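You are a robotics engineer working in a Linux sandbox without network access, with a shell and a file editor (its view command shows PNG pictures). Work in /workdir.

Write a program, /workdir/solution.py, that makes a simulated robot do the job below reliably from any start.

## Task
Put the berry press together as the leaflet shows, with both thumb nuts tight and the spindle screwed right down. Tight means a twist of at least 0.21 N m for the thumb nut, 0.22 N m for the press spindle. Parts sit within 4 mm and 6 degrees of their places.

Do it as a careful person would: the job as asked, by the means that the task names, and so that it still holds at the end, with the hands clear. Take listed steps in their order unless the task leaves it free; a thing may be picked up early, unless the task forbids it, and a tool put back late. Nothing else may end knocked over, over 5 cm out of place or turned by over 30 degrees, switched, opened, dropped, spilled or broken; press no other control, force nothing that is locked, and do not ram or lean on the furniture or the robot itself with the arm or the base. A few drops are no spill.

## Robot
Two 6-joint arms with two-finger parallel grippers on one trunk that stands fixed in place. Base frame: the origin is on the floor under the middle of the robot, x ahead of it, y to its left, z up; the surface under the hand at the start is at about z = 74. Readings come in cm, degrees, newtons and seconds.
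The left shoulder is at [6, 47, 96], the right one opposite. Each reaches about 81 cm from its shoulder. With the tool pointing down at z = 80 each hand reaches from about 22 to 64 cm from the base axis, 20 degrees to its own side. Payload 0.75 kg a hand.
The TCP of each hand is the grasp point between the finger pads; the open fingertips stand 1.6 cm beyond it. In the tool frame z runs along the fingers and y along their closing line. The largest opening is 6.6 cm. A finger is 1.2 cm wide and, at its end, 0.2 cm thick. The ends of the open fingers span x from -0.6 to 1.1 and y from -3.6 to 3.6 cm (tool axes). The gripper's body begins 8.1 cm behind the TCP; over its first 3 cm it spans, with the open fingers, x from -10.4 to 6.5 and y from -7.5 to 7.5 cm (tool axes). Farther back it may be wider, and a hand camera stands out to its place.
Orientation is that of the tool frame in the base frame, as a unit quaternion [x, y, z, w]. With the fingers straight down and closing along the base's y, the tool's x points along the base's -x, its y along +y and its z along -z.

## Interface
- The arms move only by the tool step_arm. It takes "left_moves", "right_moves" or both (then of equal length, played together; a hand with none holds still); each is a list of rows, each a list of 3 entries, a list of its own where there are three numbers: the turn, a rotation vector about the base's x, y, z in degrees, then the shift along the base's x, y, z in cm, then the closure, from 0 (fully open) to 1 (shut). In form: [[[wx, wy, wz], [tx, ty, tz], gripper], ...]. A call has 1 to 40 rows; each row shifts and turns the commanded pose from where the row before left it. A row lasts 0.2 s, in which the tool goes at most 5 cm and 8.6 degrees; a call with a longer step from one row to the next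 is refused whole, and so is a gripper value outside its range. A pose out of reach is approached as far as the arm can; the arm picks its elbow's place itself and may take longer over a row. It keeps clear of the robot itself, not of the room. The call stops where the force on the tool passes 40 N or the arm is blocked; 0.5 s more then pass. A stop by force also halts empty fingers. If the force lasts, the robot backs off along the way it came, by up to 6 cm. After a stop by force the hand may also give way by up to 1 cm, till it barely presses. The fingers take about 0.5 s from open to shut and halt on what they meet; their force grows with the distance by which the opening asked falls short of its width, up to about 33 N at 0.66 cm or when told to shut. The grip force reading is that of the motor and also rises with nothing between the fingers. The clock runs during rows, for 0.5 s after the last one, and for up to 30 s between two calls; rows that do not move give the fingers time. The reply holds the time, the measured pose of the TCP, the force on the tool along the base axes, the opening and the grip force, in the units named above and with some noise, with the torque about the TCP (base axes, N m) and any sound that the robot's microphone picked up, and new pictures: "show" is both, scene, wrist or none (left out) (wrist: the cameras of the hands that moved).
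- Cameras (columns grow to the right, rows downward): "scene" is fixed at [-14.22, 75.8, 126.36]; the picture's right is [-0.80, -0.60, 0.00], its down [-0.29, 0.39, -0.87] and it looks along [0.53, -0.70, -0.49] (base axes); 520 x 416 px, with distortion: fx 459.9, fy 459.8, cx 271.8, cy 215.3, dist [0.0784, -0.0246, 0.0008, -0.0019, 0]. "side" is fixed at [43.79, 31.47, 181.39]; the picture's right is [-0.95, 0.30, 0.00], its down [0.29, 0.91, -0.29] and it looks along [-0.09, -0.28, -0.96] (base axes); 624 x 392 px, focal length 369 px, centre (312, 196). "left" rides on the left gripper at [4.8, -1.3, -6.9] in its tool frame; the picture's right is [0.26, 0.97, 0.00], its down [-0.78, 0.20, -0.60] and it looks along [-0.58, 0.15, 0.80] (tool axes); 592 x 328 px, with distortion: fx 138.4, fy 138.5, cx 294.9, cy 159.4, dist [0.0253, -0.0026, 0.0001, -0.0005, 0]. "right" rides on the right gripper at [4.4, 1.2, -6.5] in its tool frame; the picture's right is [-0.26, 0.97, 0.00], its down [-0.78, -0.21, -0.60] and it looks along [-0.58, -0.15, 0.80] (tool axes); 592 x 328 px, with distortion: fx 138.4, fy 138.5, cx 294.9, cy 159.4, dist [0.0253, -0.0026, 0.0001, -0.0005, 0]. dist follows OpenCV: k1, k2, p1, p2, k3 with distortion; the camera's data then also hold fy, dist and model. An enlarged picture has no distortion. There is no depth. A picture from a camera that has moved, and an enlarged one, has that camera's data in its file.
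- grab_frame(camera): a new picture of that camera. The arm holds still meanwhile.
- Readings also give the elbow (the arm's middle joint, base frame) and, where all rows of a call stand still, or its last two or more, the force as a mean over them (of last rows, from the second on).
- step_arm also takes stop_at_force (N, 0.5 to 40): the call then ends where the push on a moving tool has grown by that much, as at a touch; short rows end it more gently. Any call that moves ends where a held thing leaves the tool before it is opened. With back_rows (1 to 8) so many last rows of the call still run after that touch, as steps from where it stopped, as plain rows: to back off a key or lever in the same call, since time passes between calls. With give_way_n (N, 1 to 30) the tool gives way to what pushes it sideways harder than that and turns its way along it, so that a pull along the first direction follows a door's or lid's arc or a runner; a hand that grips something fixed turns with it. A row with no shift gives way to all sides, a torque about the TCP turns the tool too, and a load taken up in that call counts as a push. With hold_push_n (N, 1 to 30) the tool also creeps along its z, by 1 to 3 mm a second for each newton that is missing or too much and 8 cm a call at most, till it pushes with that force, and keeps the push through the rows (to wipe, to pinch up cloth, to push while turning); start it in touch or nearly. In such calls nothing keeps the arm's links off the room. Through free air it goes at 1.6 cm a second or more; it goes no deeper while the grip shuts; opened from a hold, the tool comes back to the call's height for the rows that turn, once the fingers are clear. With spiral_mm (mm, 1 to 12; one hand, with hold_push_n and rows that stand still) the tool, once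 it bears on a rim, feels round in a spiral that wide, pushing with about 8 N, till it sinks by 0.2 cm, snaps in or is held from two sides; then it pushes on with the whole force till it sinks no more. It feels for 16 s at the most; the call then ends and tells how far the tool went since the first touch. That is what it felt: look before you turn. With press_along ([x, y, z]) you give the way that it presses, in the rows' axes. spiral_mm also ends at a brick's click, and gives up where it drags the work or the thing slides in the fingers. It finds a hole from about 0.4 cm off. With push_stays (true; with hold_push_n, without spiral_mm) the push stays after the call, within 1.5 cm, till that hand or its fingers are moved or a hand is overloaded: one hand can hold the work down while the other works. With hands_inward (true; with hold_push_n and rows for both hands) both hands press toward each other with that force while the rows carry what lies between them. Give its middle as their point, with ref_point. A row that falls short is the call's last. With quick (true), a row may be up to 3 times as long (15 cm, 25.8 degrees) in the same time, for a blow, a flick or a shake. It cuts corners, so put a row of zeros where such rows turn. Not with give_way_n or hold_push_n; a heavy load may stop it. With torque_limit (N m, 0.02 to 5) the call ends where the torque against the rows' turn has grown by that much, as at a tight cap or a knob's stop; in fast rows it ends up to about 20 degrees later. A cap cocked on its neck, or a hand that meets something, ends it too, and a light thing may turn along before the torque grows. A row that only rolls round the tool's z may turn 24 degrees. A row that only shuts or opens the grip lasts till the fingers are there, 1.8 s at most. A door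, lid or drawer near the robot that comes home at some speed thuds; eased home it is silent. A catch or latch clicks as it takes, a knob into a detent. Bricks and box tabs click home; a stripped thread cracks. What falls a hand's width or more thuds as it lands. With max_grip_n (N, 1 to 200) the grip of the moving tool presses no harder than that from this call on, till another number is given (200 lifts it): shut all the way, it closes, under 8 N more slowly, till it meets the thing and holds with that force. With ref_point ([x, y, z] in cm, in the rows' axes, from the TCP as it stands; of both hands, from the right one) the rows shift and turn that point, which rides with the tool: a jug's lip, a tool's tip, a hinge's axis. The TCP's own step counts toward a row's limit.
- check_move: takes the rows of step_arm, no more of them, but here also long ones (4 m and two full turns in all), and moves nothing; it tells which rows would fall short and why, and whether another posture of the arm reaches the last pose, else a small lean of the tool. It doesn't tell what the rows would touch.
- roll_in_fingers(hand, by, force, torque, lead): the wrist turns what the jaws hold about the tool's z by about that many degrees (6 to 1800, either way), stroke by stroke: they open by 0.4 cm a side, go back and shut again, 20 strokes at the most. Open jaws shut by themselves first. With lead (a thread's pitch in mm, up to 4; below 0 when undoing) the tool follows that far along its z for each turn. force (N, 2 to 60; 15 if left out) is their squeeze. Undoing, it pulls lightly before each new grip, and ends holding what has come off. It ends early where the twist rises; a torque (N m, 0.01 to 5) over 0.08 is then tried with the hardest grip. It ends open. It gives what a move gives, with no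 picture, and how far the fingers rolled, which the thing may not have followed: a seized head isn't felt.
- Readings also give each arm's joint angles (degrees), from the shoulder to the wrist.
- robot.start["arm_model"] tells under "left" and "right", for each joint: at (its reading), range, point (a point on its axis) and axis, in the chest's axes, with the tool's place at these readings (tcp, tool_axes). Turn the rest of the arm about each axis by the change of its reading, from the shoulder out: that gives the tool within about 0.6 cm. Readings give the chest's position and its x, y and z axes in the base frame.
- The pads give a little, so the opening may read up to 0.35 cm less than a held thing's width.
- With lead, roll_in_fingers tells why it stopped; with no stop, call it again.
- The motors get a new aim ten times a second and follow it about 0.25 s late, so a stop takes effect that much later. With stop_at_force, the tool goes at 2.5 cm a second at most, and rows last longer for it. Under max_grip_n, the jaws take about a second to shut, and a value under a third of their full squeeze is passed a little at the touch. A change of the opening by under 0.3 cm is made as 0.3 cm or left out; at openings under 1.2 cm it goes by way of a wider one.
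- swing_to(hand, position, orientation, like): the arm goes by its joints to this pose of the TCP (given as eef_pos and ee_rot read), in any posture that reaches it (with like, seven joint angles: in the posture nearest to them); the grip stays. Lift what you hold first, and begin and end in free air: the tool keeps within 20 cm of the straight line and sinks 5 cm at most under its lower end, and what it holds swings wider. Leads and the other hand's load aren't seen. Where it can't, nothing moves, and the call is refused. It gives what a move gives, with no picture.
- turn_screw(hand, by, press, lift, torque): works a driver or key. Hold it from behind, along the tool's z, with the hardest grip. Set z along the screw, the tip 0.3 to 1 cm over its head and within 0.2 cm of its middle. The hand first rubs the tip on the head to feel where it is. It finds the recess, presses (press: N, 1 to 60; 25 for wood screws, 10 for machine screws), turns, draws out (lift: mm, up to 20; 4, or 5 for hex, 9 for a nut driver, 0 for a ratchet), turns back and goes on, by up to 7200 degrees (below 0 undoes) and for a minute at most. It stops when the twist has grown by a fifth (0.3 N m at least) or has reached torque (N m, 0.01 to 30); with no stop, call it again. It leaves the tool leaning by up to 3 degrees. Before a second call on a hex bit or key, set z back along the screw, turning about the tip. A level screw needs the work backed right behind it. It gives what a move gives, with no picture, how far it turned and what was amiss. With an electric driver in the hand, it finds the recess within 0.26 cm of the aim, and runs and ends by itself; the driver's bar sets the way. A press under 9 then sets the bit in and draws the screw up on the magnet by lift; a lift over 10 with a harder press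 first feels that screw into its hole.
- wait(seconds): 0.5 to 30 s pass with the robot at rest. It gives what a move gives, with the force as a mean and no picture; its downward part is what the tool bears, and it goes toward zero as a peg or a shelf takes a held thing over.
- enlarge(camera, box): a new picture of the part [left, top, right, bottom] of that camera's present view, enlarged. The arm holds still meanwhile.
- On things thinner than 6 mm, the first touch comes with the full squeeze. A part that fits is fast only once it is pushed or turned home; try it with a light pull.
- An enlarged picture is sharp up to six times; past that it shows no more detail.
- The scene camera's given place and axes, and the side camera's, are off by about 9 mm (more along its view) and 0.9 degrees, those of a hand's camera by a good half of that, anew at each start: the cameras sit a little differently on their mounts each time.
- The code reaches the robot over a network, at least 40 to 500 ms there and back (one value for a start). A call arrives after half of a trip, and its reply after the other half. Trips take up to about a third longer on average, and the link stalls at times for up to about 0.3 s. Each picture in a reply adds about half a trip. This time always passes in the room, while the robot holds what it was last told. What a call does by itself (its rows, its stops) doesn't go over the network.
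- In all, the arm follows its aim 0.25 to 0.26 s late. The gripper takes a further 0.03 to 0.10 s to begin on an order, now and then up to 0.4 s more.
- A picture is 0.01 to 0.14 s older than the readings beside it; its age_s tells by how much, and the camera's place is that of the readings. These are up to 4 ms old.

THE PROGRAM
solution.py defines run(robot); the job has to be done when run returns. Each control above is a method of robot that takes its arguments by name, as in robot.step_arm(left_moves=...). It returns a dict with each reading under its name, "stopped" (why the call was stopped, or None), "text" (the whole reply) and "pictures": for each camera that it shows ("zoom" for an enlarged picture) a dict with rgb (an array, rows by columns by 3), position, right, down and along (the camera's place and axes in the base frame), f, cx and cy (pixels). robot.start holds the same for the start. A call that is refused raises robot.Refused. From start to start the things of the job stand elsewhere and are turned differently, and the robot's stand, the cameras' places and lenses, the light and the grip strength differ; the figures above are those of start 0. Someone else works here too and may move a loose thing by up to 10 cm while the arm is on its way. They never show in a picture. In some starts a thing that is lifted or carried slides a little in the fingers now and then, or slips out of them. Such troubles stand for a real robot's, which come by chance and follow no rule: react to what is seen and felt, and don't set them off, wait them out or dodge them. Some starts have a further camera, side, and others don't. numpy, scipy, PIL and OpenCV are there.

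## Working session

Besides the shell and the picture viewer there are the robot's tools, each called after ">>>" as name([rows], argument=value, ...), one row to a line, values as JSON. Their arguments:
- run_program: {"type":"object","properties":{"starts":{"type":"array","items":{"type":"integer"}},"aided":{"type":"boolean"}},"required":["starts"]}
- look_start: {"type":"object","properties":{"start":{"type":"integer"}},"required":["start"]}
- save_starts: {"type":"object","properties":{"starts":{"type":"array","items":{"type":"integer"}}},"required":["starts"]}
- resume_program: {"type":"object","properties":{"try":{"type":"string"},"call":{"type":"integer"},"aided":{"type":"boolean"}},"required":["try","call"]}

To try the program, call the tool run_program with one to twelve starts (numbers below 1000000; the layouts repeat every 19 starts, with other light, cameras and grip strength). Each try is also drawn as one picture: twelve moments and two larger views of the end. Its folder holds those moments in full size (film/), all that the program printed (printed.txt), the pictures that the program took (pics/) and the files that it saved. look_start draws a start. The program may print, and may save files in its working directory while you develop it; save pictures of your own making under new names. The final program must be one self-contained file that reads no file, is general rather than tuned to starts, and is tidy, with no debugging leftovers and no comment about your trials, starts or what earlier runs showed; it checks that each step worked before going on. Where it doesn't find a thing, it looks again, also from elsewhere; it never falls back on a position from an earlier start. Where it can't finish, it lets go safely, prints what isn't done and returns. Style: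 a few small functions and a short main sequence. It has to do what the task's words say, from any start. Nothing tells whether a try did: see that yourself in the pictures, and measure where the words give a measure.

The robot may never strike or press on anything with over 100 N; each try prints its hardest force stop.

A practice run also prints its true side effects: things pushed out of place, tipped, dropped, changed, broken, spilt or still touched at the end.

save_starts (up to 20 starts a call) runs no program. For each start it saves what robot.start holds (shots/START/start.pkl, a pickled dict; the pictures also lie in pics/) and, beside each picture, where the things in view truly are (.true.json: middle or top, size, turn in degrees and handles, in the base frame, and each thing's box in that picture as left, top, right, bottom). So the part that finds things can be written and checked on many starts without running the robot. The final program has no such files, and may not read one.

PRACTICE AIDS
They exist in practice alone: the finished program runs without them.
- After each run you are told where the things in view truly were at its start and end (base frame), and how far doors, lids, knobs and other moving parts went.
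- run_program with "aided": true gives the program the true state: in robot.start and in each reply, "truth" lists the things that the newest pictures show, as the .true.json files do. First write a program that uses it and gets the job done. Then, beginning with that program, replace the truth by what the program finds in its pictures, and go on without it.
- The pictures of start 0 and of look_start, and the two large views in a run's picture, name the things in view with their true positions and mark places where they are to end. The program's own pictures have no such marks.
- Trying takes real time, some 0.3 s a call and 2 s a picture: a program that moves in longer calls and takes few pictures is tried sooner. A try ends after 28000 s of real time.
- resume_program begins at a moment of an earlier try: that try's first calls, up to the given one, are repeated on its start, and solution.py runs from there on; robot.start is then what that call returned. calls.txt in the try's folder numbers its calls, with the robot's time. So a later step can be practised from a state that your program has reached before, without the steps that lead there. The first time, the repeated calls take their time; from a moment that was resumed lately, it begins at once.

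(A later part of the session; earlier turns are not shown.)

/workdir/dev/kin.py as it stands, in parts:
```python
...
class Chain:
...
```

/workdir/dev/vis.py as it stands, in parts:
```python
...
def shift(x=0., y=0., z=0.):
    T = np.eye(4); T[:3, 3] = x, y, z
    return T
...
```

```bash
cd /workdir; cat dev/vis.py; cat dev/geo.py; cat dev/kin.py; cat dev/base0.py; cat dev/ld.py
```

```text
import numpy as np, cv2
from scipy.spatial.transform import Rotation as Rot

# ---------------------------------------------------------------- poses (4x4, cm, degrees)
def shift(x=0., y=0., z=0.):
    T = np.eye(4); T[:3, 3] = x, y, z
    return T
def spin(vector):
    T = np.eye(4); T[:3, :3] = cv2.Rodrigues(np.radians(np.asarray(vector, float)))[0]
    return T
def rx(a): return spin([a, 0, 0])
def ry(a): return spin([0, a, 0])
def rz(a): return spin([0, 0, a])
def inv(T):
    U = np.eye(4); U[:3, :3] = T[:3, :3].T; U[:3, 3] = -T[:3, :3].T @ T[:3, 3]
    return U
def carry(T, points): return np.asarray(points, float) @ T[:3, :3].T + T[:3, 3]
def turn_of(T): return np.degrees(Rot.from_matrix(T[:3, :3]).as_rotvec())
def gap(A, B):
    """Shift and turn (world axes) that take pose A to pose B."""
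    return np.r_[B[:3, 3] - A[:3, 3], turn_of(B @ inv(A))]
def nudge(T, step):
    U = spin(step[3:]) @ T; U[:3, 3] = T[:3, 3] + step[:3]
    return U
def unit(v): return v / (np.linalg.norm(v, axis=-1, keepdims=True) + 1e-12)

COLOUR = dict(wood=((180, 130, 80), (225, 185, 130)), board=((110, 85, 65), (135, 100, 82)), table=((110, 150, 125),) * 2,
              blue=((45, 60, 75), (90, 112, 138)), steel=((65, 68, 70), (215, 215, 215)), brass=((160, 125, 35), (230, 195, 80)),
              dark=((40, 40, 42),) * 2, hole=((40, 28, 20),) * 2, rod=((100, 88, 80),) * 2, tip=((205, 205, 208),) * 2,
              shade=((50, 58, 68),) * 2)

class Solid:
    """A convex body spanned over a stack of rings of points."""
    def __init__(self, stuff, rings, smooth=False):
        rings = np.asarray(rings, float)
        self.stuff, self.points = stuff, rings.reshape(-1, 3)
        self.centre = self.points.mean(0)
        self.radius = np.linalg.norm(self.points - self.centre, axis=1).max()
        after = np.roll(rings, -1, 1)
        sides = np.cross(after[1:] - rings[:-1], rings[1:] - after[:-1])
        caps = np.cross(rings[[0, -1]], after[[0, -1]]).sum(1)
        normals = unit(np.vstack([sides.reshape(-1, 3), caps]))
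        on = np.vstack([rings[:-1].reshape(-1, 3), rings[[0, -1], 0]])
        normals *= np.sign(((on - self.centre) * normals).sum(1))[:, None]
        self.normals, self.offsets = normals, (normals * on).sum(1)
        m, n = rings.shape[:2]
        face = np.arange((m - 1) * n).reshape(m - 1, n)
        below = np.vstack([np.full(n, face.size), face]); above = np.vstack([face, np.full(n, face.size + 1)])
        self.a = np.vstack([self.points, rings[:-1].reshape(-1, 3)])
        self.b = np.vstack([after.reshape(-1, 3), rings[1:].reshape(-1, 3)])
        self.faces = np.c_[np.r_[below.ravel(), face.ravel()], np.r_[above.ravel(), np.roll(face, 1, 1).ravel()]]
        self.crease = np.r_[np.ones(m * n, bool), np.full(face.size, not smooth)]

def block(stuff, levels, at=np.eye(4)):
    """levels: (half x, half y, z) from the bottom up."""
    return Solid(stuff, carry(at, [[(x, y, z), (-x, y, z), (-x, -y, z), (x, -y, z)] for x, y, z in levels]))
def box(stuff, xs, ys, zs, at=np.eye(4)):
    return block(stuff, [(np.ptp(xs) / 2, np.ptp(ys) / 2, z) for z in zs], at @ shift(np.mean(xs), np.mean(ys)))
def lathe(stuff, levels, at=np.eye(4), n=24):
    a = np.linspace(0, 2 * np.pi, n, endpoint=False); k = 2 / (1 + np.cos(np.pi / n))
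    return Solid(stuff, carry(at, [np.c_[k * r * np.cos(a), k * r * np.sin(a), np.full(n, z)] for r, z in levels]), True)
def ring(stuff, profile, n=8):
    """A ring of n straight walls with this (apothem, z) cross-section."""
    t = np.tan(np.pi / n)
    return [Solid(stuff, carry(rz(360 * k / n), [[(r, s * t * r, z) for r, z in profile] for s in (-1, 1)])) for k in range(n)]

class Model:
    def __init__(self, solids):
        self.solids = solids
        self.a, self.b, self.crease = (np.concatenate([getattr(s, k) for s in solids]) for k in ('a', 'b', 'crease'))
        self.normals = np.concatenate([s.normals[s.faces] for s in solids])
        self.centres = np.array([s.centre for s in solids]); self.radii = np.array([s.radius for s in solids])
        self.points = np.concatenate([s.points for s in solids])

def cast(scene, eye, rays):
    """Depth, colour and index in the scene of what each ray from the eye meets first."""
    depth = np.full(len(rays), 1e3); colour = np.zeros((len(rays), 3)); which = np.full(len(rays), -1)
    for index, (model, T) in enumerate(scene):
        o, d = carry(inv(T), eye), rays @ T[:3, :3]
        to = model.centres - o
        near = (to * to).sum(1) - (d @ to.T) ** 2 < model.radii ** 2
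        for k in np.flatnonzero(near.any(0)):
            solid, i = model.solids[k], np.flatnonzero(near[:, k])
            rate = d[i] @ solid.normals.T
            t = (solid.offsets - solid.normals @ o) / np.where(rate == 0, 1e-9, rate)
            entry = np.where(rate < 0, t, -1e9); face = entry.argmax(1); enter = entry.max(1)
            hit = (enter < np.where(rate >= 0, t, 1e9).min(1)) & (enter > 0) & (enter < depth[i] - 1e-4)
            i = i[hit]; depth[i] = enter[hit]; which[i] = index
            lit = np.clip(solid.normals[face[hit]] @ T[2, :3], 0, 1) ** 4
            colour[i] = np.c_[1 - lit, lit] @ COLOUR[solid.stuff]
    return depth, colour, which

class View:
    """A picture without distortion; `read` is the camera's pose as given, `pose` as believed."""
    def __init__(self, pic):
        self.f = np.array([pic['f'], pic.get('fy', pic['f'])]); self.c = np.array([pic['cx'], pic['cy']]) - 0.5
        rgb = np.ascontiguousarray(pic['rgb']); self.size = np.array(rgb.shape[1::-1])
        valid = np.ones(rgb.shape[:2], np.uint8)
        if pic.get('dist') is not None:
            K = np.array([[self.f[0], 0, self.c[0]], [0, self.f[1], self.c[1]], [0, 0, 1]])
            maps = cv2.initUndistortRectifyMap(K, np.array(pic['dist'], float), None, K, tuple(self.size), cv2.CV_32FC1)
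            rgb = cv2.remap(rgb, *maps, cv2.INTER_CUBIC, borderMode=cv2.BORDER_REPLICATE)
            valid = cv2.remap(valid, *maps, cv2.INTER_NEAREST)
        self.rgb, self.valid = rgb, cv2.erode(np.pad(valid, 1), np.ones((7, 7)))
        self.soft = cv2.GaussianBlur(rgb.astype(np.float32), (0, 0), 0.8)
        self.read = np.eye(4); self.read[:3, 3] = pic['position']
        self.read[:3, :3] = Rot.from_matrix(np.c_[pic['right'], pic['down'], pic['along']]).as_matrix()
        self.pose = self.read.copy(); self.maps = {}
    def project(self, points):
        p = carry(inv(self.pose), points)
        return p[..., :2] / np.maximum(p[..., 2:], 0.05) * self.f + self.c
    def rays(self, pixels):
        pixels = np.asarray(pixels, float)
        return unit(np.c_[(pixels - self.c) / self.f, np.ones(len(pixels))]) @ self.pose[:3, :3].T
    def inside(self, pixels):
        u, v = np.clip(pixels + 1.5, 0, self.size + 1).astype(int).T
        return self.valid[v, u] > 0
    def colours(self, pixels):
        flat = pixels.reshape(len(pixels), -1, 2).astype(np.float32)
        return cv2.remap(self.soft, flat, None, cv2.INTER_LINEAR, borderMode=cv2.BORDER_REPLICATE).reshape(pixels.shape[:-1] + (3,))

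def outline(view, scene, wanted, spacing=5):
    """Points on the visible edges of the wanted things: thing, edge, fraction, point, direction, colour step."""
    eye = view.pose[:3, 3]; found = []
    for index in wanted:
        model, T = scene[index]
        front = np.einsum('efk,ek->ef', model.normals, carry(inv(T), eye) - model.a) > 0
        edge = np.flatnonzero(np.where(model.crease, front.any(1), front[:, 0] != front[:, 1]))
        a, b = carry(T, model.a[edge]), carry(T, model.b[edge])
        reach = np.maximum((((a + b) / 2 - eye) @ view.pose[:3, 2]), 4)
        length = np.minimum(np.linalg.norm(view.project(a) - view.project(b), axis=1), 2 * np.linalg.norm(a - b, axis=1) * view.f[0] / reach)
        total = np.r_[0, np.cumsum(length)]
        marks = np.arange(spacing / 2, total[-1], spacing)
        k = np.searchsorted(total, marks) - 1
        part = (marks - total[k]) / length[k]
        found.append((np.full(len(k), index), edge[k], part, a[k] + part[:, None] * (b - a)[k], unit(b - a)[k]))
    thing, edge, part, point, along = (np.concatenate(x) for x in zip(*found))
    pixel = view.project(point)
    keep = view.inside(pixel) & ((point - eye) @ view.pose[:3, 2] > 1)
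    thing, edge, part, point, along, pixel = (x[keep] for x in (thing, edge, part, point, along, pixel))
    across = unit(view.project(point + 0.01 * along) - pixel)[:, ::-1] * [1, -1]
    side = lambda s: view.rays(pixel + s * across)
    depth, colour, which = (x.reshape(4, len(pixel), *x.shape[1:]) for x in cast(scene, eye, np.vstack([side(s) for s in (-.05, .05, -1.2, 1.2)])))
    seen = np.abs(depth[:2].min(0) - np.linalg.norm(point - eye, axis=1)) < 0.15
    step, wide = colour[1] - colour[0], colour[3] - colour[2]
    keep = seen & (which >= 0).all(0) & (np.linalg.norm(step, axis=1) > 18) & (np.linalg.norm(step - wide, axis=1) < 0.6 * np.linalg.norm(step, axis=1))
    return [x[keep] for x in (thing, edge, part, point, along, step)]

def profiles(view, point, along, step, reach):
    """Pixel, normal and the strength of the expected colour step at -reach..reach pixels across each edge point."""
    pixel = view.project(point)
    tangent = unit(view.project(point + 0.01 * along) - pixel); across = tangent[:, ::-1] * [1, -1]
    t = np.arange(-reach - 1, reach + 2)
    grid = pixel[:, None, None] + t[None, :, None, None] * across[:, None, None] + np.array([-1.3, 0, 1.3])[None, None, :, None] * tangent[:, None, None]
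    colour = view.colours(grid).mean(2)
    change = (colour[:, 2:] - colour[:, :-2]) / (colour[:, 2:] + colour[:, :-2] + 60).mean(2, keepdims=True) * 2
    return pixel, across, np.einsum('ntc,nc->nt', change, unit(step)), np.einsum('ntc,nc->nt', colour[:, 2:] - colour[:, :-2], unit(step))

def match(view, point, along, step, reach):
    """For each edge point: the pixel of the matching edge in the picture, the edge's normal, and a weight."""
    pixel, across, strength, raw = profiles(view, point, along, step, reach + 1)
    t = np.arange(-reach, reach + 1)
    peak = (raw[:, 1:-1] >= raw[:, :-2]) & (raw[:, 1:-1] > raw[:, 2:])
    worth = np.minimum(strength[:, 1:-1], 0.5) * peak
    k = (worth * np.exp(-0.5 * (t / (0.7 * reach)) ** 2)).argmax(1); i = np.arange(len(k))
    lo, mid, hi = raw[i, k], raw[i, k + 1], raw[i, k + 2]
    offset = t[k] + np.clip(0.5 * (lo - hi) / np.minimum(lo - 2 * mid + hi, -1e-6), -0.5, 0.5)
    return pixel + offset[:, None] * across, across, np.clip((worth[i, k] - 0.05) / 0.2, 0, 1)

def draw(view, scene, wanted=None, scale=2, spacing=2):
    im = cv2.resize(view.rgb, None, fx=scale, fy=scale, interpolation=cv2.INTER_CUBIC)
    o = outline(view, scene, range(len(scene)) if wanted is None else wanted, spacing)
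    for u, v in (view.project(o[3]) + 0.5) * scale - 0.5:
        im[int(round(v)), int(round(u))] = (255, 0, 255)
        if scale > 1.4: im[int(round(v)), int(round(u))+1] = (255, 0, 255)
    return im

def edge_map(view, tint, angle, slack):
    """Shrunken map of how strong a step of this tint and direction is within `slack` pixels."""
    key = (tint, angle, slack)
    if key not in view.maps:
        if (tint, slack) not in view.maps:
            scale = min(1., 2. / slack)
            small = cv2.resize(view.soft, None, fx=scale, fy=scale, interpolation=cv2.INTER_AREA)
            tinted, level = small @ unit(np.array(tint, np.float32)), 4 * small.mean(2) + 120
            view.maps[tint, slack] = [cv2.Sobel(tinted, -1, *d) / level for d in ((1, 0), (0, 1))]
        gx, gy = view.maps[tint, slack]
        c, s = float(np.cos(angle * np.pi / 8)), float(np.sin(angle * np.pi / 8))
        strength = np.clip((gx * c + gy * s - 1.2 * np.abs(gy * c - gx * s)) * (255 / 0.25), 0, 255).astype(np.uint8)
        spread = cv2.GaussianBlur(cv2.dilate(strength, np.ones((3, 3))), (3, 3), 0.7)
        view.maps[key] = np.pad(spread, 1)
    return view.maps[key]

def rate(view, edges, moves, slack):
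    """How well the edges lie on the picture's after each of the moves (world transforms)."""
    point, along, step = edges[3:]
    if not len(point):
        return np.zeros(len(moves))
    tangent = view.project(point + 0.01 * along) - view.project(point)
    angles = np.round(np.arctan2(-tangent[:, 0], tangent[:, 1]) * 8 / np.pi).astype(int) % 16
    tints = np.round(step / np.abs(step).max(1, keepdims=True)).astype(int)
    keys, key_of = np.unique(np.c_[tints, angles], axis=0, return_inverse=True)
    maps = np.array([edge_map(view, tuple(k[:3]), k[3], slack) for k in keys])
    scale = min(1., 2. / slack)
    K = np.diag([*view.f * scale, 1]); K[:2, 2] = (view.c + 0.5) * scale + 1
    cameras = (K @ (inv(view.pose) @ moves)[:, :3]).astype(np.float32)
    points = np.c_[point, np.ones(len(point))].T.astype(np.float32); scores = []
    for chunk in np.array_split(cameras, 1 + len(moves) * len(point) // 200000):
        p = chunk @ points; z = np.maximum(p[:, 2], 0.1)
        u, v = (np.clip(p[:, i] / z, 0, maps.shape[2 - i] - 1).astype(np.int32) for i in (0, 1))
        scores.append(maps[key_of.ravel(), v, u].mean(1) / 255)
    return np.concatenate(scores)

def grid(*axes):
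    return np.stack(np.meshgrid(*axes, indexing='ij'), -1).reshape(-1, len(axes))
def span(half, step):
    n = int(np.ceil(half / step - 1e-9))
    return np.arange(-n, n + 1) * step
def moves_about(T, steps):
    """World transforms that shift and turn by these steps, given in the axes of T and about its origin."""
    M = np.tile(np.eye(4), (len(steps), 1, 1))
    M[:, :3, :3] = Rot.from_rotvec(steps[:, 3:], degrees=True).as_matrix(); M[:, :3, 3] = steps[:, :3]
    return T @ M @ inv(T)

def rows_of(view, point, across, about):
    """Change of each edge point's pixel along its normal per step (cm, degrees) of the point about a centre."""
    p = carry(inv(view.pose), point); g = across * view.f / p[:, 2:]
    pull = np.c_[g, -(g * p[:, :2]).sum(1) / p[:, 2]] @ view.pose[:3, :3].T
    return np.c_[pull, np.radians(np.cross(point - about, pull))]

def robust(J, miss, weight, prior, off, width):
    """Step that best explains the misses, heeding a prior (information matrix) from which we are `off`."""
    step = np.zeros(J.shape[1])
    for scale in np.geomspace(width, max(0.7, width / 4), 5):
        w = weight / (1 + ((miss - J @ step) / scale) ** 2) ** 2 / 4
        H = J.T @ (w[:, None] * J)
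        step = np.linalg.solve(H + prior, J.T @ (w * miss) - prior @ off)
    return step, H

def fit_camera(view, scene, wanted, reaches=(6, 3, 2), sigma=(1, 1, 1, 4, 4, 4), spacing=4):
    first = view.pose.copy(); prior = np.diag(1 / np.square(sigma))
    for reach in reaches:
        *_, point, along, step = outline(view, scene, wanted, spacing)
        if len(point) < 10: return 0
        target, across, weight = match(view, point, along, step, reach)
        for _ in range(2):
            miss = ((target - view.project(point)) * across).sum(1)
            d, H = robust(-rows_of(view, point, across, view.pose[:3, 3]), miss, weight, prior, gap(first, view.pose), reach / 2)
            view.pose = nudge(view.pose, d)
    miss = ((target - view.project(point)) * across).sum(1)
    return np.mean(weight * (np.abs(miss) < 1))
from vis import *
G=dict(tr=7.18,tz=2.0,tt=2.5,tw=0.3, o1=5.75,o0=5.38,rz=3.8,i1=3.7,i0=3.35,pw=1.42,wr=5.3, ry=8.6,rr=0.39,rt=16.4,rth=1.4,rtr=0.3,bx=2.15,by=10.4,bz=1.95,
 spx=9.96,spw=1.1,spz=2.1,spb=1.2,
 bx0=-19,bx1=11,by0=-39,by1=39, hx=5,hy=-33,hr=1.6,hz=3.6,hh=0.7,
 kx=1.3,ky=1.83,kz=1.4, st=0.7,sw=1.25,sh=6.4,nt=0.4,nw=1.24,cz=7.6,ct=0.15,cw=1.05,pr=0.45,
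 h1=5.45,h0=4.95,hH=1.6,lw=0.7,ll=8.1, rd=3.2,rdz=1.2,rc=0.3,rs=1.1,rz2=9.5, bh=0.45,bm=0.65,bp=8.6, nr=1.45,nh=0.8,nz=0.5,nb=0.42,
 shw=0.8,shz=5.4,scr=1.1,scz=3.4,sr=0.58,str=0.35,stz=0.5)
def models(g):
    globals().update({'_'+k:v for k,v in g.items()})
    base=[lathe('shade',[(_tr-0.1,0.3),(_tr-0.1,_tz)],n=32),lathe('blue',[(_i0+0.3,_tz-0.1),(_i0+0.3,_tz+0.01)])]+ring('blue',[(_tr-_tw,0.3),(_tr,0.3),(_tr,_tt),(_tr-_tw,_tt)],32)
    base+=ring('steel',[(_o0-0.12,_tz),(_o1,_tz),(_o1,_rz),(_o0,_rz),(_o0-0.12,_rz-0.25)])+ring('steel',[(_i0,_tz),(_i1+0.12,_tz),(_i1+0.12,_rz-0.25),(_i1,_rz),(_i0,_rz)])
    c,s=np.cos(np.pi/8),np.sin(np.pi/8)
    for k in range(8):
        def tri(w,z):
            h=(_wr*s-w)/c
            return [(w/s,0,z),(_wr,-h,z),(_wr,h,z)]
        base.append(Solid('steel',carry(rz(22.5+45*k),[tri(_pw-0.12,_tz),tri(_pw-0.12,_rz-0.25),tri(_pw,_rz)])))
    for s in (-1,1):
        base+=[box('blue',(-_bx,_bx),(s*6.8,s*_by),(0,_bz)),lathe('rod',[(_rr,_bz),(_rr,_rt-_rth)],shift(0,s*_ry),16),lathe('tip',[(_rr,_rt-_rth),(_rr,_rt-0.25),(_rtr,_rt)],shift(0,s*_ry),16)]
    base+=[box('blue',(-_spx,-7.1),(-_spw,_spw),(_spb,_spz))]
    board=[box('table',(-60,60),(-80,80),(-3,-1.2)),box('board',(_bx0,_bx1),(_by0,_by1),(-1.2,0)),lathe('wood',[(_hr,0),(_hr,_hz)],shift(_hx,_hy)),lathe('hole',[(_hh,_hz-0.1),(_hh,_hz+0.005)],shift(_hx,_hy))]
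    for i in range(2):
        for j in range(4):
            at=shift(-7.5+7*i,17+5.5*j)@rz(-90)
            board+=[box('wood',(-_kx,_kx),(-_ky,_ky),(0,_kz),at),block('wood',[(_st,_sw,0),(_st,_sw,_sh)],at),block('wood',[(_nt,_nw,_sh),(_nt,_nw,_cz),(_ct,_cw,8.2)],at)]
        at=shift(7.5,20+8*i)
        board+=[lathe('wood',[(1.2,0),(1.2,11)],at),lathe('hole',[(_pr,10.9),(_pr,11.005)],at)]
    hoop=ring('steel',[(_h0,0),(_h1,0),(_h1,_hH),(_h0,_hH)])+[box('steel',(-_lw,_lw),(s*5.4,s*_ll),(0,_hH)) for s in(-1,1)]
    ram=[lathe('wood',[(_rd-_rc,0),(_rd,_rc),(_rd,_rdz)],n=32),lathe('wood',[(_rs,_rdz),(_rs,_rz2)])]
    beam=[box('blue',(-10.2,10.2),(-1.6,1.6),(0,2))]+[lathe('hole',[(r,-0.005),(r,2.005)],shift(x),16) for x,r in((-_bp,_bh),(0,_bm),(_bp,_bh))]
    nut=[lathe('brass',[(_nh,0),(_nh,_nz)]),lathe('brass',[(_nr,_nz),(_nr,1.6)]),lathe('hole',[(_nb,-0.005),(_nb,1.605)],n=16)]
    sp=[block('wood',[(3.0,_shw-0.2,_shz),(3.2,_shw,_shz+0.2),(3.2,_shw,6.8),(3.0,_shw-0.2,7)]),lathe('tip',[(_scr,_scz),(_scr,_shz)]),lathe('tip',[(_str,0),(_sr,_stz),(_sr,_scz)],n=16)]
    return dict(base=Model(base),board=Model(board),hoop=Model(hoop),ram=Model(ram),beam=Model(beam),nut=Model(nut),spindle=Model(sp))
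from vis import *
class Chain:
    def __init__(s,st,h):
        m=st['arm_model'][h]; k=[0,1,3,4,5,6]
        s.at=np.array(m['at'])[k]; s.range=np.array(m['range'])[k]; s.point=np.array(m['point'])[k]+[0,0,96]; s.axis=unit(np.array(m['axis'])[k])
        s.tool=np.eye(4); s.tool[:3,:3]=Rot.from_matrix(np.array(m['tool_axes']).T).as_matrix(); s.tool[:3,3]=np.array(m['tcp'])+[0,0,96]
    def fk(s,q,jac=False):
        T=np.eye(4); A=[];Pt=[]
        for a,p,d in zip(s.axis,s.point,q-s.at):
            A.append(T[:3,:3]@a); Pt.append(carry(T,p)); S=spin(a*d); S[:3,3]=p-S[:3,:3]@p; T=T@S
        T=T@s.tool
        if not jac: return T
        A=np.array(A); return T,np.vstack([np.radians(np.cross(A,T[:3,3]-np.array(Pt))).T,A.T])
    def ik(s,T,q):
        q=np.array(q,float)
        for i in range(30):
            U,J=s.fk(q,True); e=gap(U,T)
            if np.abs(e).max()<1e-4: break
            q+=np.clip(np.linalg.solve(J.T@J+1e-5*np.eye(6),J.T@e),-15,15)
        return q
def toolpose(st,h):
    T=np.eye(4); T[:3,:3]=Rot.from_quat(st[h+'_ee_rot']).as_matrix(); T[:3,3]=st[h+'_eef_pos']; return T
import numpy as np, cv2, pickle, time, os
from scipy.spatial.transform import Rotation as Rot
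np.set_printoptions(precision=2,suppress=True,linewidth=200)
LOG=[]
class Rec:
    def __init__(s,robot):
        s.r=robot; s.start=robot.start; s.Refused=robot.Refused; s.last=dict(robot.start); LOG.append(('start',{},robot.start))
    def __getattr__(s,n):
        f=getattr(s.r,n)
        def g(**k):
            t=time.time(); r=f(**k); LOG.append((n,k,r,time.time()-t)); s.last.update(r); return r
        return g
def save():
    pickle.dump(LOG,open('log.pkl','wb'))
def pose(R,h):
    return np.array(R.last[h+'_eef_pos']),Rot.from_quat(R.last[h+'_ee_rot'])
DOWN=Rot.from_quat([0,1,0,0])
def down(yaw=0,pitch=0):
    return Rot.from_euler('z',yaw,degrees=True)*Rot.from_euler('y',pitch,degrees=True)*DOWN
def go(R,h,p,q,g=0,n=None,**k):
    p0,q0=pose(R,h); d=np.array(p)-p0; w=np.degrees((q*q0.inv()).as_rotvec())
    n=n or int(max(1,np.ceil(np.linalg.norm(d)/3),np.ceil(np.linalg.norm(w)/7)))
    return R.step_arm(**{h+'_moves':[[list(w/n),list(d/n),g]]*n},**k)
def err(R,h,p,q):
    p0,q0=pose(R,h); return np.r_[p0-p,np.degrees((q0*q.inv()).as_rotvec())]
def proj(pic,P):
    v=np.atleast_2d(P)-pic['position']; x=v@pic['right']/(v@pic['along']); y=v@pic['down']/(v@pic['along'])
    if 'dist' in pic:
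        k=pic['dist']; r2=x*x+y*y; s=1+k[0]*r2+k[1]*r2*r2; x,y=x*s+2*k[2]*x*y+k[3]*(r2+2*x*x),y*s+k[2]*(r2+2*y*y)+2*k[3]*x*y
    return np.c_[x*pic['f']+pic['cx'],y*pic.get('fy',pic['f'])+pic['cy']]
def zoom(R,cam,pic,P,z):
    H,W=pic['rgb'].shape[:2]; u,v=proj(pic,P)[0]; w,h=W/z/2,H/z/2
    u=np.clip(u,w,W-w); v=np.clip(v,h,H-h)
    return R.enlarge(camera=cam,box=[int(round(u-w)),int(round(v-h)),int(round(u+w)),int(round(v+h))])
import pickle,numpy as np,cv2
def pics(run):
    L=pickle.load(open(f'/workdir/runs/{run}/log.pkl','rb')); out=[]; last={}
    for l in L:
        last={**last,**{k:v for k,v in l[2].items() if k!='pictures'}}
        for k,p in (l[2].get('pictures') or {}).items():
            p=dict(p); p['cam']=l[1].get('camera',k); p['zoom']=k=='zoom'; p['st']=last; out.append(p)
    return out
def mont(ims,cols,path='/tmp/a.png',s=1,rgb=True):
    ims=[i['rgb'] if isinstance(i,dict) else i for i in ims]
    H=max(i.shape[0] for i in ims);W=max(i.shape[1] for i in ims); rows=(len(ims)+cols-1)//cols
    M=np.zeros((rows*H,cols*W,3),np.uint8)
    for k,i in enumerate(ims):
        if i.ndim==2: i=np.dstack([i]*3)
        M[k//cols*H:k//cols*H+i.shape[0],k%cols*W:k%cols*W+i.shape[1]]=i
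    if s!=1: M=cv2.resize(M,None,fx=s,fy=s,interpolation=cv2.INTER_CUBIC if s>1 else cv2.INTER_AREA)
    cv2.imwrite(path,M[...,::-1] if rgb else M)
```

View /workdir/start0/pics/000_scene.png

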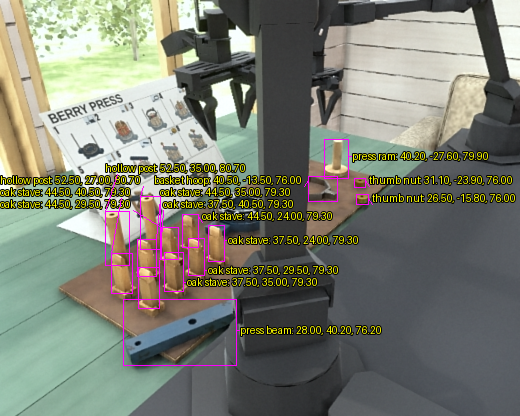

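View /workdir/start0/pics/000_side.png

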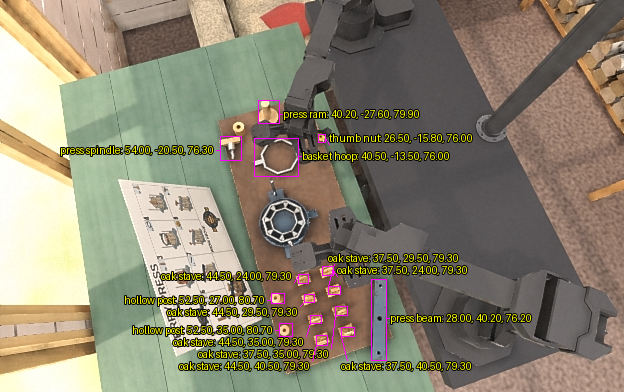

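```bash
cd /workdir; cat dev/t5.py; cat dev/bundle.py; python -c "
import pickle
G,a,b=pickle.load(open('/tmp/G2.pkl','rb')); print({k:round(float(v),2) for k,v in G.items()})
s=pickle.load(open('shots/0/start.pkl','rb')); print(s.keys()); print(s['arm_model']); print(s['text'][:1500])
"; ls shots/0 shots/0/pics; cat shots/0/pics/*scene*.true.json | head -c 3000
```

```text
from bundle import *; from geo import *; from kin import *
G,_,objs=pickle.load(open('/tmp/G2.pkl','rb')); M=models(G)
def finger(s,z1=-3.5):
    R=[[(0.3-w,s*i,z),(0.3+w,s*i,z),(0.3+w,s*o,z),(0.3-w,s*o,z)] for w,i,o,z in((0.6,0,0.04,1.65),(1.7,0.25,2.09,-3.5))]
    R2=[R[1],[(0.3-2.9,s*.4,-5),(3.2,s*.4,-5),(3.2,s*2.8,-5),(-2.6,s*2.8,-5)]]
    return Model([Solid('dark',R)]),Model([Solid('dark',R2)])
FP,FN=finger(1),finger(-1)
BACK=Model([box('tip',(-300,300),(-300,300),(30,31)),box('tip',(-31,-30),(-300,300),(-300,300))])
out={}
for run,O in RUNS:
    O=shift(0.5)@O; P=pics(run); st0=P[0]['st']
    things=[(M[''.join(c for c in k[len(run):] if c.isalpha())],T) for k,T in objs.items() if k.startswith(run) and k[len(run)].isalpha()]
    for h in('right','left'):
        ps=[p for p in P[26:] if p['cam']==h]; v=View(ps[0]); given=inv(toolpose(ps[0]['st'],h))@v.read; v.pose=given.copy()
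        sc=[(FP[0],shift(0,3.3)),(FN[0],shift(0,-3.3)),(BACK,np.eye(4))]
        e=outline(v,sc,[0,1],3); e=[x[e[3][:,2]>-3] for x in e]
        Mv=moves_about(np.eye(4),grid(span(1.2,.15),span(1.2,.15),span(1.2,.15),[0],[0],[0])); r=rate(v,e,Mv,2); v.pose=inv(Mv[r.argmax()])@v.pose
        q=fit_camera(v,sc,[0,1],(4,3,2,2),(.3,.3,.3,.3,.3,.3),2); mount=v.pose.copy(); print(run,h,'mount',gap(given,mount),round(q,2))
        D=None; rows=[]
        for a,b in zip(ps[::2],ps[1::2]):
            v=View(a); Tr=v.read@inv(given); v.pose=Tr@mount
            def scene(v):
                T=v.pose@inv(mount); return [(M['base'],O),(M['board'],O)]+things+[(m,T@shift(0,s*3.3)) for F,s in((FP,1),(FN,-1)) for m in F]
            W=list(range(2+len(things)))
            if D is None: coarse(v,scene(v),W,12,3,6); 
            else: v.pose=nudge(Tr,D)@mount; coarse(v,scene(v),W,4,2,3)
            for rr in(5,4,3,3,2,2): q=fit_camera(v,scene(v),W,(rr,))
            z=View(b); z.pose=v.pose@inv(v.read)@z.read; p0=z.pose.copy()
            for rr in(4,3,2): q2=fit_camera(z,scene(z),W,(rr,))
            d=gap(Tr,v.pose@inv(mount)); 
            if q>0.4: D=d
            qq=np.array(a['st'][h+'_joint angles'])[[0,1,3,4,5,6]]
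            if run=='004_start8': print(qq.round(),d,round(q,2),round(q2,2),gap(p0,z.pose))
            rows.append((Tr,v.pose@inv(mount),qq,q))
        out[run,h]=(st0,rows,mount)
pickle.dump(out,open('/tmp/cal.pkl','wb'))
from ld import *; from vis import *
np.set_printoptions(precision=2,suppress=True,linewidth=200)
WT=0.5
def bundle(G,free,mk,groups,reaches,objs=None,camsig=(1,1,1,4,4,4),verbose=True):
    """groups: list of (views, scenefn(models)->scene, wanted); camera delta shared in group. objs: dict name->pose (free poses), scene entries may be (model,name)"""
    c0=[g[0][0].pose.copy() if not hasattr(g[0][0],'prior') else g[0][0].prior for g in groups]; objs=objs or {}; on=list(objs); o0={k:v.copy() for k,v in objs.items()}
    res=lambda sc:[(m,objs[T] if isinstance(T,str) else T) for m,T in sc]
    for reach in reaches:
        M=mk(G); D=[mk({**G,k:G[k]+0.01}) for k in free]
        n=len(free)+6*len(groups)+6*len(on); H=np.zeros((n,n)); b=np.zeros(n); st=[]
        for gi,(views,fn,wanted) in enumerate(groups):
            sc0=fn(M); sc=res(sc0); scs=[fn(d) for d in D]
            for v in views:
                th,ed,fr,pt,al,sp=outline(v,sc,wanted,4)
                if len(pt)<5: continue
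                r=max(2,int(round(reach*v.f[0]/np.median(np.linalg.norm(pt-v.pose[:3,3],axis=1)))))
                tg,ac,w=match(v,pt,al,sp,r); miss=((tg-v.project(pt))*ac).sum(1)
                w0=w; w=w/(1+(miss/max(0.7,r/3))**2)**2
                J=np.zeros((len(pt),n)); R=rows_of(v,pt,ac,v.pose[:3,3]); o=len(free)+6*gi; J[:,o:o+6]=-R
                for t in wanted:
                    i=th==t; m,T=sc[t]; f=fr[i][:,None]; e=ed[i]
                    if isinstance(sc0[t][1],str):
                        o=len(free)+6*len(groups)+6*on.index(sc0[t][1]); J[i,o:o+6]=rows_of(v,pt[i],ac[i],T[:3,3])
                    for k,s2 in enumerate(scs):
                        m2=s2[t][0]; d=((m2.a[e]-m.a[e])*(1-f)+(m2.b[e]-m.b[e])*f)@T[:3,:3].T/0.01
                        J[i,k]=(R[i,:3]*d).sum(1)
                w=w*WT; H+=J.T@(w[:,None]*J); b+=J.T@(w*miss); st.append(np.mean(w0*(abs(miss)<1)))
        pr=np.r_[np.full(len(free),1/0.5**2),np.tile(1/np.square(camsig),len(groups)),np.tile([400,400,400,4,4,4],len(on))]
        off=np.zeros(n)
        for gi,g in enumerate(groups):
            if hasattr(g[0][0],'prior'): off[len(free)+6*gi:][:6]=gap(c0[gi],g[0][0].pose)
        for k,nm in enumerate(on): o=len(free)+6*len(groups)+6*k; off[o:o+6]=gap(o0[nm],objs[nm])
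        C=np.linalg.inv(H+np.diag(pr)); d=C@(b-pr*off)
        for k,nm in enumerate(free): G[nm]+=d[k]
        for gi,(views,_,_) in enumerate(groups):
            for v in views: v.pose=nudge(v.pose,d[len(free)+6*gi:][:6])
        for k,nm in enumerate(on): objs[nm]=nudge(objs[nm],d[len(free)+6*len(groups)+6*k:][:6])
        if verbose: print(reach,np.mean(st).round(3),end='; ')
    print('\n'+' '.join(f'{k}={G[k]:.2f}'+('?' if C[i,i]>0.02**2 else '') for i,k in enumerate(free)))
def coarse(v,sc,wanted,deg,slack,roll=0):
    e=outline(v,sc,wanted,7); st=np.degrees(slack/v.f[0])
    M=moves_about(v.pose,grid([0],[0],[-1,0,1] if roll else [0],span(deg,st),span(deg,st),span(roll,3)))
    s=rate(v,e,M,slack); v.pose=inv(M[s.argmax()])@v.pose; return s.max()
RUNS=(('004_start1',shift(44.5,2,75.2)),('004_start8',shift(39.5,2,75.2)),('004_start14',shift(54.5,2,75.2)))
{'tr': 7.19, 'tz': 2.02, 'tt': 2.51, 'tw': 0.32, 'o1': 5.76, 'o0': 5.37, 'rz': 3.81, 'i1': 3.63, 'i0': 3.33, 'pw': 1.41, 'wr': 5.4, 'ry': 8.59, 'rr': 0.39, 'rt': 16.41, 'rth': 1.35, 'rtr': 0.3, 'bx': 2.14, 'by': 10.36, 'bz': 1.93, 'spx': 9.97, 'spw': 1.11, 'spz': 2.07, 'spb': 1.13, 'bx0': -18.9, 'bx1': 10.89, 'by0': -38.83, 'by1': 38.84, 'hx': 5.01, 'hy': -32.99, 'hr': 1.7, 'hz': 3.2, 'hh': 0.7, 'kx': 1.3, 'ky': 1.85, 'kz': 1.38, 'st': 0.7, 'sw': 1.25, 'sh': 6.38, 'nt': 0.37, 'nw': 1.25, 'cz': 7.65, 'ct': 0.13, 'cw': 1.05, 'pr': 0.44, 'h1': 5.47, 'h0': 4.94, 'hH': 1.62, 'lw': 0.68, 'll': 8.07, 'rd': 3.19, 'rdz': 1.4, 'rc': 0.34, 'rs': 1.2, 'rz2': 9.52, 'bh': 0.47, 'bm': 0.65, 'bp': 8.59, 'nr': 1.42, 'nh': 0.78, 'nz': 0.5, 'nb': 0.4, 'shw': 0.75, 'shz': 5.2, 'scr': 1.1, 'scz': 3.05, 'sr': 0.59, 'str': 0.3, 'stz': 0.68}
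dict_keys(['stopped', 'text', 't', 'left_eef_pos', 'left_ee_rot', 'left_contact_force', 'left_ft_torque', 'left_finger_gap', 'left_grasp_force', 'left_joint angles', 'left_elbow', 'right_eef_pos', 'right_ee_rot', 'right_contact_force', 'right_ft_torque', 'right_finger_gap', 'right_grasp_force', 'right_joint angles', 'right_elbow', 'chest position', 'chest axes', 'pictures', 'arm_model'])
{'left': {'at': [39.37, 2.02, 0.0, 92.01, -0.04, 86.76, 39.18], 'range': [[-175.0, 175.0], [-104.0, 70.0], [0.0, 0.0], [2.0, 178.0], [-175.0, 175.0], [-105.0, 126.0], [-175.0, 175.0]], 'point': [[6.0, 47.0, -4.8], [6.0, 47.0, 0.0], [6.0, 47.0, 0.0], [11.42, 42.56, 29.77], [26.84, 29.9, 28.37], [34.55, 23.57, 27.67], [34.45, 23.67, 17.19]], 'axis': [[0.0, 0.0, -1.0], [0.6343, 0.7731, 0.0], [0.0, 0.0, 0.0], [0.6343, 0.7731, 0.0], [-0.7712, 0.6327, 0.0702], [0.6343, 0.7731, 0.0007], [0.0101, -0.0092, 0.9999]], 'slides': [False, False, False, False, False, False, False], 'tcp': [34.36, 23.76, 7.69], 'tool_axes': [[-1.0, 0.0025, 0.0093], [0.0026, 1.0, 0.0091], [-0.0093, 0.0092, -0.9999]]}, 'right': {'at': [55.44, 32.62, 0.0, 59.52, 0.0, 88.84, 55.23], 'range': [[-175.0, 175.0], [-104.0, 70.0], [0.0, 0.0], [2.0, 178.0], [-175.0, 175.0], [-105.0, 126.0], [-175.0, 175.0]], 'point': [[6.0, -47.0, -4.81], [6.0, -47.0, 0.0], [6.0, -47.0, 0.0], [18.02, -29.55, 22.06], [29.36, -13.09, 21.31], [35.02, -4.86, 20.93], [34.92, -5.01, 10.46]], 'axis': [[0.0, 0.0, 1.0], [-0.8236, 0.5672, 0.0], [0.0, 0.0, 0.0], [-0.8236, 0.5672, 0.0], [0.5668, 0.823, -0.0375], [-0.8236, 0.5672, 0.0], [-0.0098, -0.0142, -0.9999]], 'slides': [False, False, False, False, False, False, False], 'tcp': [34.84, -5.14, 0.96], 'tool_axes': [[-1.0, -0.0028, 0.009], [-0.003, 0.9999, -0.0142], [-0.009, -0.0142, -0.9999]]}}
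t: 0.0
left_eef_pos: [34.38, 23.75, 103.7]
left_ee_rot: [0.001, 1.0, 0.004, -0.004]
left_contact_force: [0.1, 0.6, -0.4]
left_ft_torque: [0.01, 0.01, -0.01]
left_finger_gap: 6.6
left_grasp_force: 0.0
left_joint angles: [39.4, 2.0, 0.0, 92.0, 0.0, 86.8, 39.2]
left_elbow: [11.4, 42.62, 125.8]
right_eef_pos: [34.83, -5.14, 96.95]
right_ee_rot: [-0.002, 1.0, -0.007, -0.004]
right_contact_force: [-0.2, -1.6, -0.1]
right_ft_torque: [0.02, 0.01, 0.0]
right_finger_gap: 6.6
right_grasp_force: 0.1
right_joint angles: [55.4, 32.6, 0.0, 59.5, 0.0, 88.8, 55.2]
right_elbow: [18.0, -29.51, 118.1]
chest position: [-0.01, -0.01, 96.0]
chest axes: [[1.0, 0.0, 0.0], [0.0, 1.0, 0.0], [0.0, 0.0, 1.0]]
shots/0:
pics
start.pkl

shots/0/pics:
000_left.json
000_left.png
000_left.true.json
000_right.json
000_right.png
000_right.true.json
000_scene.json
000_scene.png
000_scene.true.json
000_side.json
000_side.png
000_side.true.json
{"time_s": 0.0, "things": [{"name": "oak stave", "centre": [37.5, 24.0, 79.3], "size": [1.4, 2.5, 8.2], "yaw": -90.0, "tilt": 0, "foot_top_z": [75.2, 83.4], "box": [208, 225, 224, 261]}, {"name": "oak stave", "centre": [37.5, 29.5, 79.3], "size": [1.4, 2.5, 8.2], "yaw": -90.0, "tilt": 0, "foot_top_z": [75.2, 83.4], "box": [188, 238, 204, 275]}, {"name": "oak stave", "centre": [37.5, 35.0, 79.3], "size": [1.4, 2.5, 8.2], "yaw": -90.0, "tilt": 0, "foot_top_z": [75.2, 83.4], "box": [164, 252, 183, 291]}, {"name": "oak stave", "centre": [37.5, 40.5, 79.3], "size": [1.4, 2.5, 8.2], "yaw": -90.0, "tilt": 0, "foot_top_z": [75.2, 83.4], "box": [138, 267, 159, 308]}, {"name": "oak stave", "centre": [44.5, 24.0, 79.3], "size": [1.4, 2.5, 8.2], "yaw": -90.0, "tilt": 0, "foot_top_z": [75.2, 83.4], "box": [182, 214, 198, 247]}, {"name": "oak stave", "centre": [44.5, 29.5, 79.3], "size":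 [1.4, 2.5, 8.2], "yaw": -90.0, "tilt": 0, "foot_top_z": [75.2, 83.4], "box": [161, 227, 178, 259]}, {"name": "oak stave", "centre": [44.5, 35.0, 79.3], "size": [1.4, 2.5, 8.2], "yaw": -90.0, "tilt": 0, "foot_top_z": [75.2, 83.4], "box": [137, 239, 156, 276]}, {"name": "oak stave", "centre": [44.5, 40.5, 79.3], "size": [1.4, 2.5, 8.2], "yaw": -90.0, "tilt": 0, "foot_top_z": [75.2, 83.4], "box": [111, 253, 132, 293]}, {"name": "basket hoop", "centre": [40.5, -13.5, 76.0], "size": [10.9, 16.2, 1.6], "yaw": -90.0, "tilt": 0, "foot_top_z": [75.2, 76.8], "box": [308, 176, 337, 201]}, {"name": "press ram", "centre": [40.2, -27.6, 79.9], "size": [6.4, 6.4, 9.5], "yaw": -151.0, "tilt": 0, "foot_top_z": [75.2, 84.7], "box": [324, 139, 348, 178]}, {"name": "press beam", "centre": [28.0, 40.2, 76.2], "size": [20.4, 3.2, 2.0], "yaw": -112.0, "tilt": 0, "foot_top_z": [75.2, 77.2], "box": [123, 299, 236, 365]}, {"name": "hollow post", "centre": [52.5, 27.0, 80.7], "size": [2.4, 2.4, 11.0], "yaw": -90.0, "tilt": 0, "foot_top_z": [75.2, 86.2], "box": [140, 196, 160, 249]}, {"name": "hollow post", "centre": [52.5, 35.0, 80.7], "size": [2.4, 2.4, 11.0], "yaw": -90.0, "tilt": 0, "foot_top_z": [75.2, 86.2], "box": [105, 211, 129, 265]}, {"name": "thumb nut", "centre": [26.5, -15.8, 76.0], "size": [2.9, 2.9, 1.6], "yaw": -111.0, "tilt": 0, "foot_top_z": [75.2, 76.8], "box": [356, 194, 368, 204]}, {"name": "thumb nut", "centre": [31.1, -23.9, 76.0], "size": [2.9, 2.9, 1.6], "yaw": 178.0, "tilt": 0, "foot_top_z": [75.2, 76.8], "box": [354, 178, 365, 187]}, {"name": "press spindle", "centre": [54.0, -20.5, 76.3], "size": [6.4, 2.2, 7.0], "yaw": -4.0, "tilt": 90, "foot_top_z": [75.2, 77.4]}]}
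```

```bash
cd /workdir/dev; cp /tmp/G2.pkl /tmp/cal.pkl /workdir/dev/; cat > t6.py <<'E'
import pickle; from kin import *
from scipy.optimize import least_squares
np.set_printoptions(precision=2,suppress=True,linewidth=200)
cal=pickle.load(open('cal.pkl','rb'))
for (run,h),(st,rows,mount) in cal.items():
    C=Chain(st,h); rows=[r for r in rows if r[3]>0.45]
    def tau(q):
        T,J=C.fk(q,True); return J[2]/np.radians(1)/30
    def res(p,mode):
        o=[]
        for Tr,Tt,q,_ in rows:
            dq=p[:6].copy()
            if mode>=1: dq=dq+p[12:18]*tau(q)
            T=Tr@inv(C.fk(q))@C.fk(q+dq) if 0 else C.fk(q+dq)@inv(C.fk(q))@Tr
            T=shift(*p[6:9])@T
            if mode>=2: T=T@shift(*p[9:12])
            o.append(gap(T,Tt)*[1,1,1,.3,.3,.3])
        return np.r_[np.ravel(o),p[:6]*.01,p[6:12]*.1,p[12:]*.03]
    print(run,h,len(rows),'raw sd',np.std([gap(a,b) for a,b,_,_ in rows],0))
    for mode in (0,1,2):
        s=least_squares(res,np.zeros(18),args=(mode,),loss='soft_l1',f_scale=.15); r=res(s.x,mode)[:-18].reshape(-1,6)/[1,1,1,.3,.3,.3]
        print('  ',s.x[:6],s.x[6:9],s.x[9:12] if mode>1 else '',s.x[12:] if mode else '','rms',np.sqrt((r**2).mean(0)))
E
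python t6.py
```

```text
004_start1 right 13 raw sd [0.32 0.25 0.89 1.29 1.24 1.08]
   [-1.13 -2.53  1.85  6.89 -1.04  3.46] [ 0.66 -0.56 -0.92]   rms [0.21 0.2  0.82 1.38 1.13 0.41]
   [-1.27 -0.8   1.19  6.83 -1.94  3.25] [ 0.35 -0.67 -0.26]  [ 0.    0.58 -0.71 -0.84 -6.71  0.  ] rms [0.18 0.17 0.82 1.3  1.07 0.42]
   [-1.17 -1.36 -0.7   6.87 -1.54  3.39] [-0.02  0.99 -0.79] [-0.61 -1.61 -0.47] [-0.    0.34 -2.4  -0.12 -4.38  0.  ] rms [0.12 0.14 0.81 1.31 1.07 0.41]
004_start1 left 14 raw sd [0.17 0.11 0.44 0.72 0.61 0.33]
   [-0.37 -0.5   0.48  2.16 -1.12  4.82] [-0.21  0.16  0.15]   rms [0.13 0.1  0.43 0.62 0.61 0.13]
   [-0.4  -0.48  0.92  2.15 -1.15  4.79] [-0.23  0.14  0.15]  [ 0.    0.01  0.46 -0.51 -2.43 -0.  ] rms [0.13 0.1  0.43 0.62 0.61 0.12]
   [-0.42 -0.57  0.36  2.17 -1.07  4.77] [-0.42 -0.06 -0.26] [-0.21  0.16 -0.38] [ 0.   -0.04 -0.05  0.28 -1.16 -0.  ] rms [0.12 0.1  0.43 0.62 0.6  0.12]
004_start8 right 14 raw sd [0.13 0.09 0.21 0.41 0.35 0.48]
   [-0.61  0.25  0.74  2.34 -2.   -0.8 ] [-0.35 -0.27  0.61]   rms [0.08 0.08 0.19 0.33 0.29 0.11]
   [-0.58 -1.06 -0.33  2.3  -1.49 -0.77] [-0.22 -0.14  0.15]  [-0.   -0.45 -1.08 -1.33  1.   -0.  ] rms [0.06 0.08 0.19 0.31 0.3  0.11]
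   [-0.62 -1.   -0.01  2.33 -1.51 -0.81] [-0.17 -0.08 -0.39] [ 0.07 -0.02 -0.57] [-0.   -0.43 -0.76 -0.12  1.62 -0.  ] rms [0.05 0.08 0.19 0.31 0.28 0.11]
004_start8 left 13 raw sd [0.3  0.39 0.61 0.92 0.88 0.8 ]
   [-1.08  0.02  0.5   4.36 -3.34  4.07] [-0.9   0.45  0.46]   rms [0.25 0.38 0.59 0.9  0.63 0.19]
   [-1.19  1.58 -8.63  4.39 -3.87  3.95] [-1.07  0.51  0.89]  [-0.    0.67 -9.4   1.21 13.58  0.  ] rms [0.22 0.35 0.54 0.72 0.52 0.25]
   [-1.21  1.67 -8.95  4.38 -4.16  3.91] [-1.16  0.63  1.47] [-0.08 -0.13  0.43] [  0.     0.72 -10.     0.27  12.91   0.  ] rms [0.2  0.35 0.54 0.72 0.52 0.26]
004_start14 right 14 raw sd [0.07 0.12 0.31 0.21 0.63 0.16]
   [ 0.69 -0.84  1.64 -1.51 -2.81 -0.37] [-0.34  0.34  0.25]   rms [0.05 0.04 0.32 0.34 0.64 0.06]
   [ 0.67 -0.33  5.53 -1.51 -3.03 -0.38] [-0.36  0.35  0.31]  [-0.    0.33  3.78 -0.24  0.8   0.  ] rms [0.04 0.04 0.3  0.33 0.62 0.06]
   [ 0.69 -0.32  5.51 -1.51 -3.04 -0.36] [-0.4   0.43  0.31] [-0.05 -0.1  -0.01] [ 0.    0.34  3.76 -0.23  0.8   0.  ] rms [0.04 0.04 0.3  0.33 0.62 0.06]
004_start14 left 14 raw sd [0.09 0.05 0.09 0.16 0.33 0.21]
   [-0.74 -0.37  1.57  2.85 -1.79  2.03] [0.02 0.21 0.77]   rms [0.04 0.04 0.08 0.09 0.15 0.04]
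   [-0.74  0.89  1.39  2.84 -1.76  2.02] [0.01 0.21 0.81]  [ 0.    0.62 -0.08 -0.47  0.49  0.  ] rms [0.04 0.04 0.07 0.1  0.15 0.04]
   [-0.77  1.02  1.41  2.85 -1.77  2.  ] [0.08 0.33 0.78] [ 0.09 -0.14 -0.01] [-0.    0.7  -0.09 -0.45  0.49 -0.  ] rms [0.04 0.04 0.07 0.1  0.15 0.04]
```

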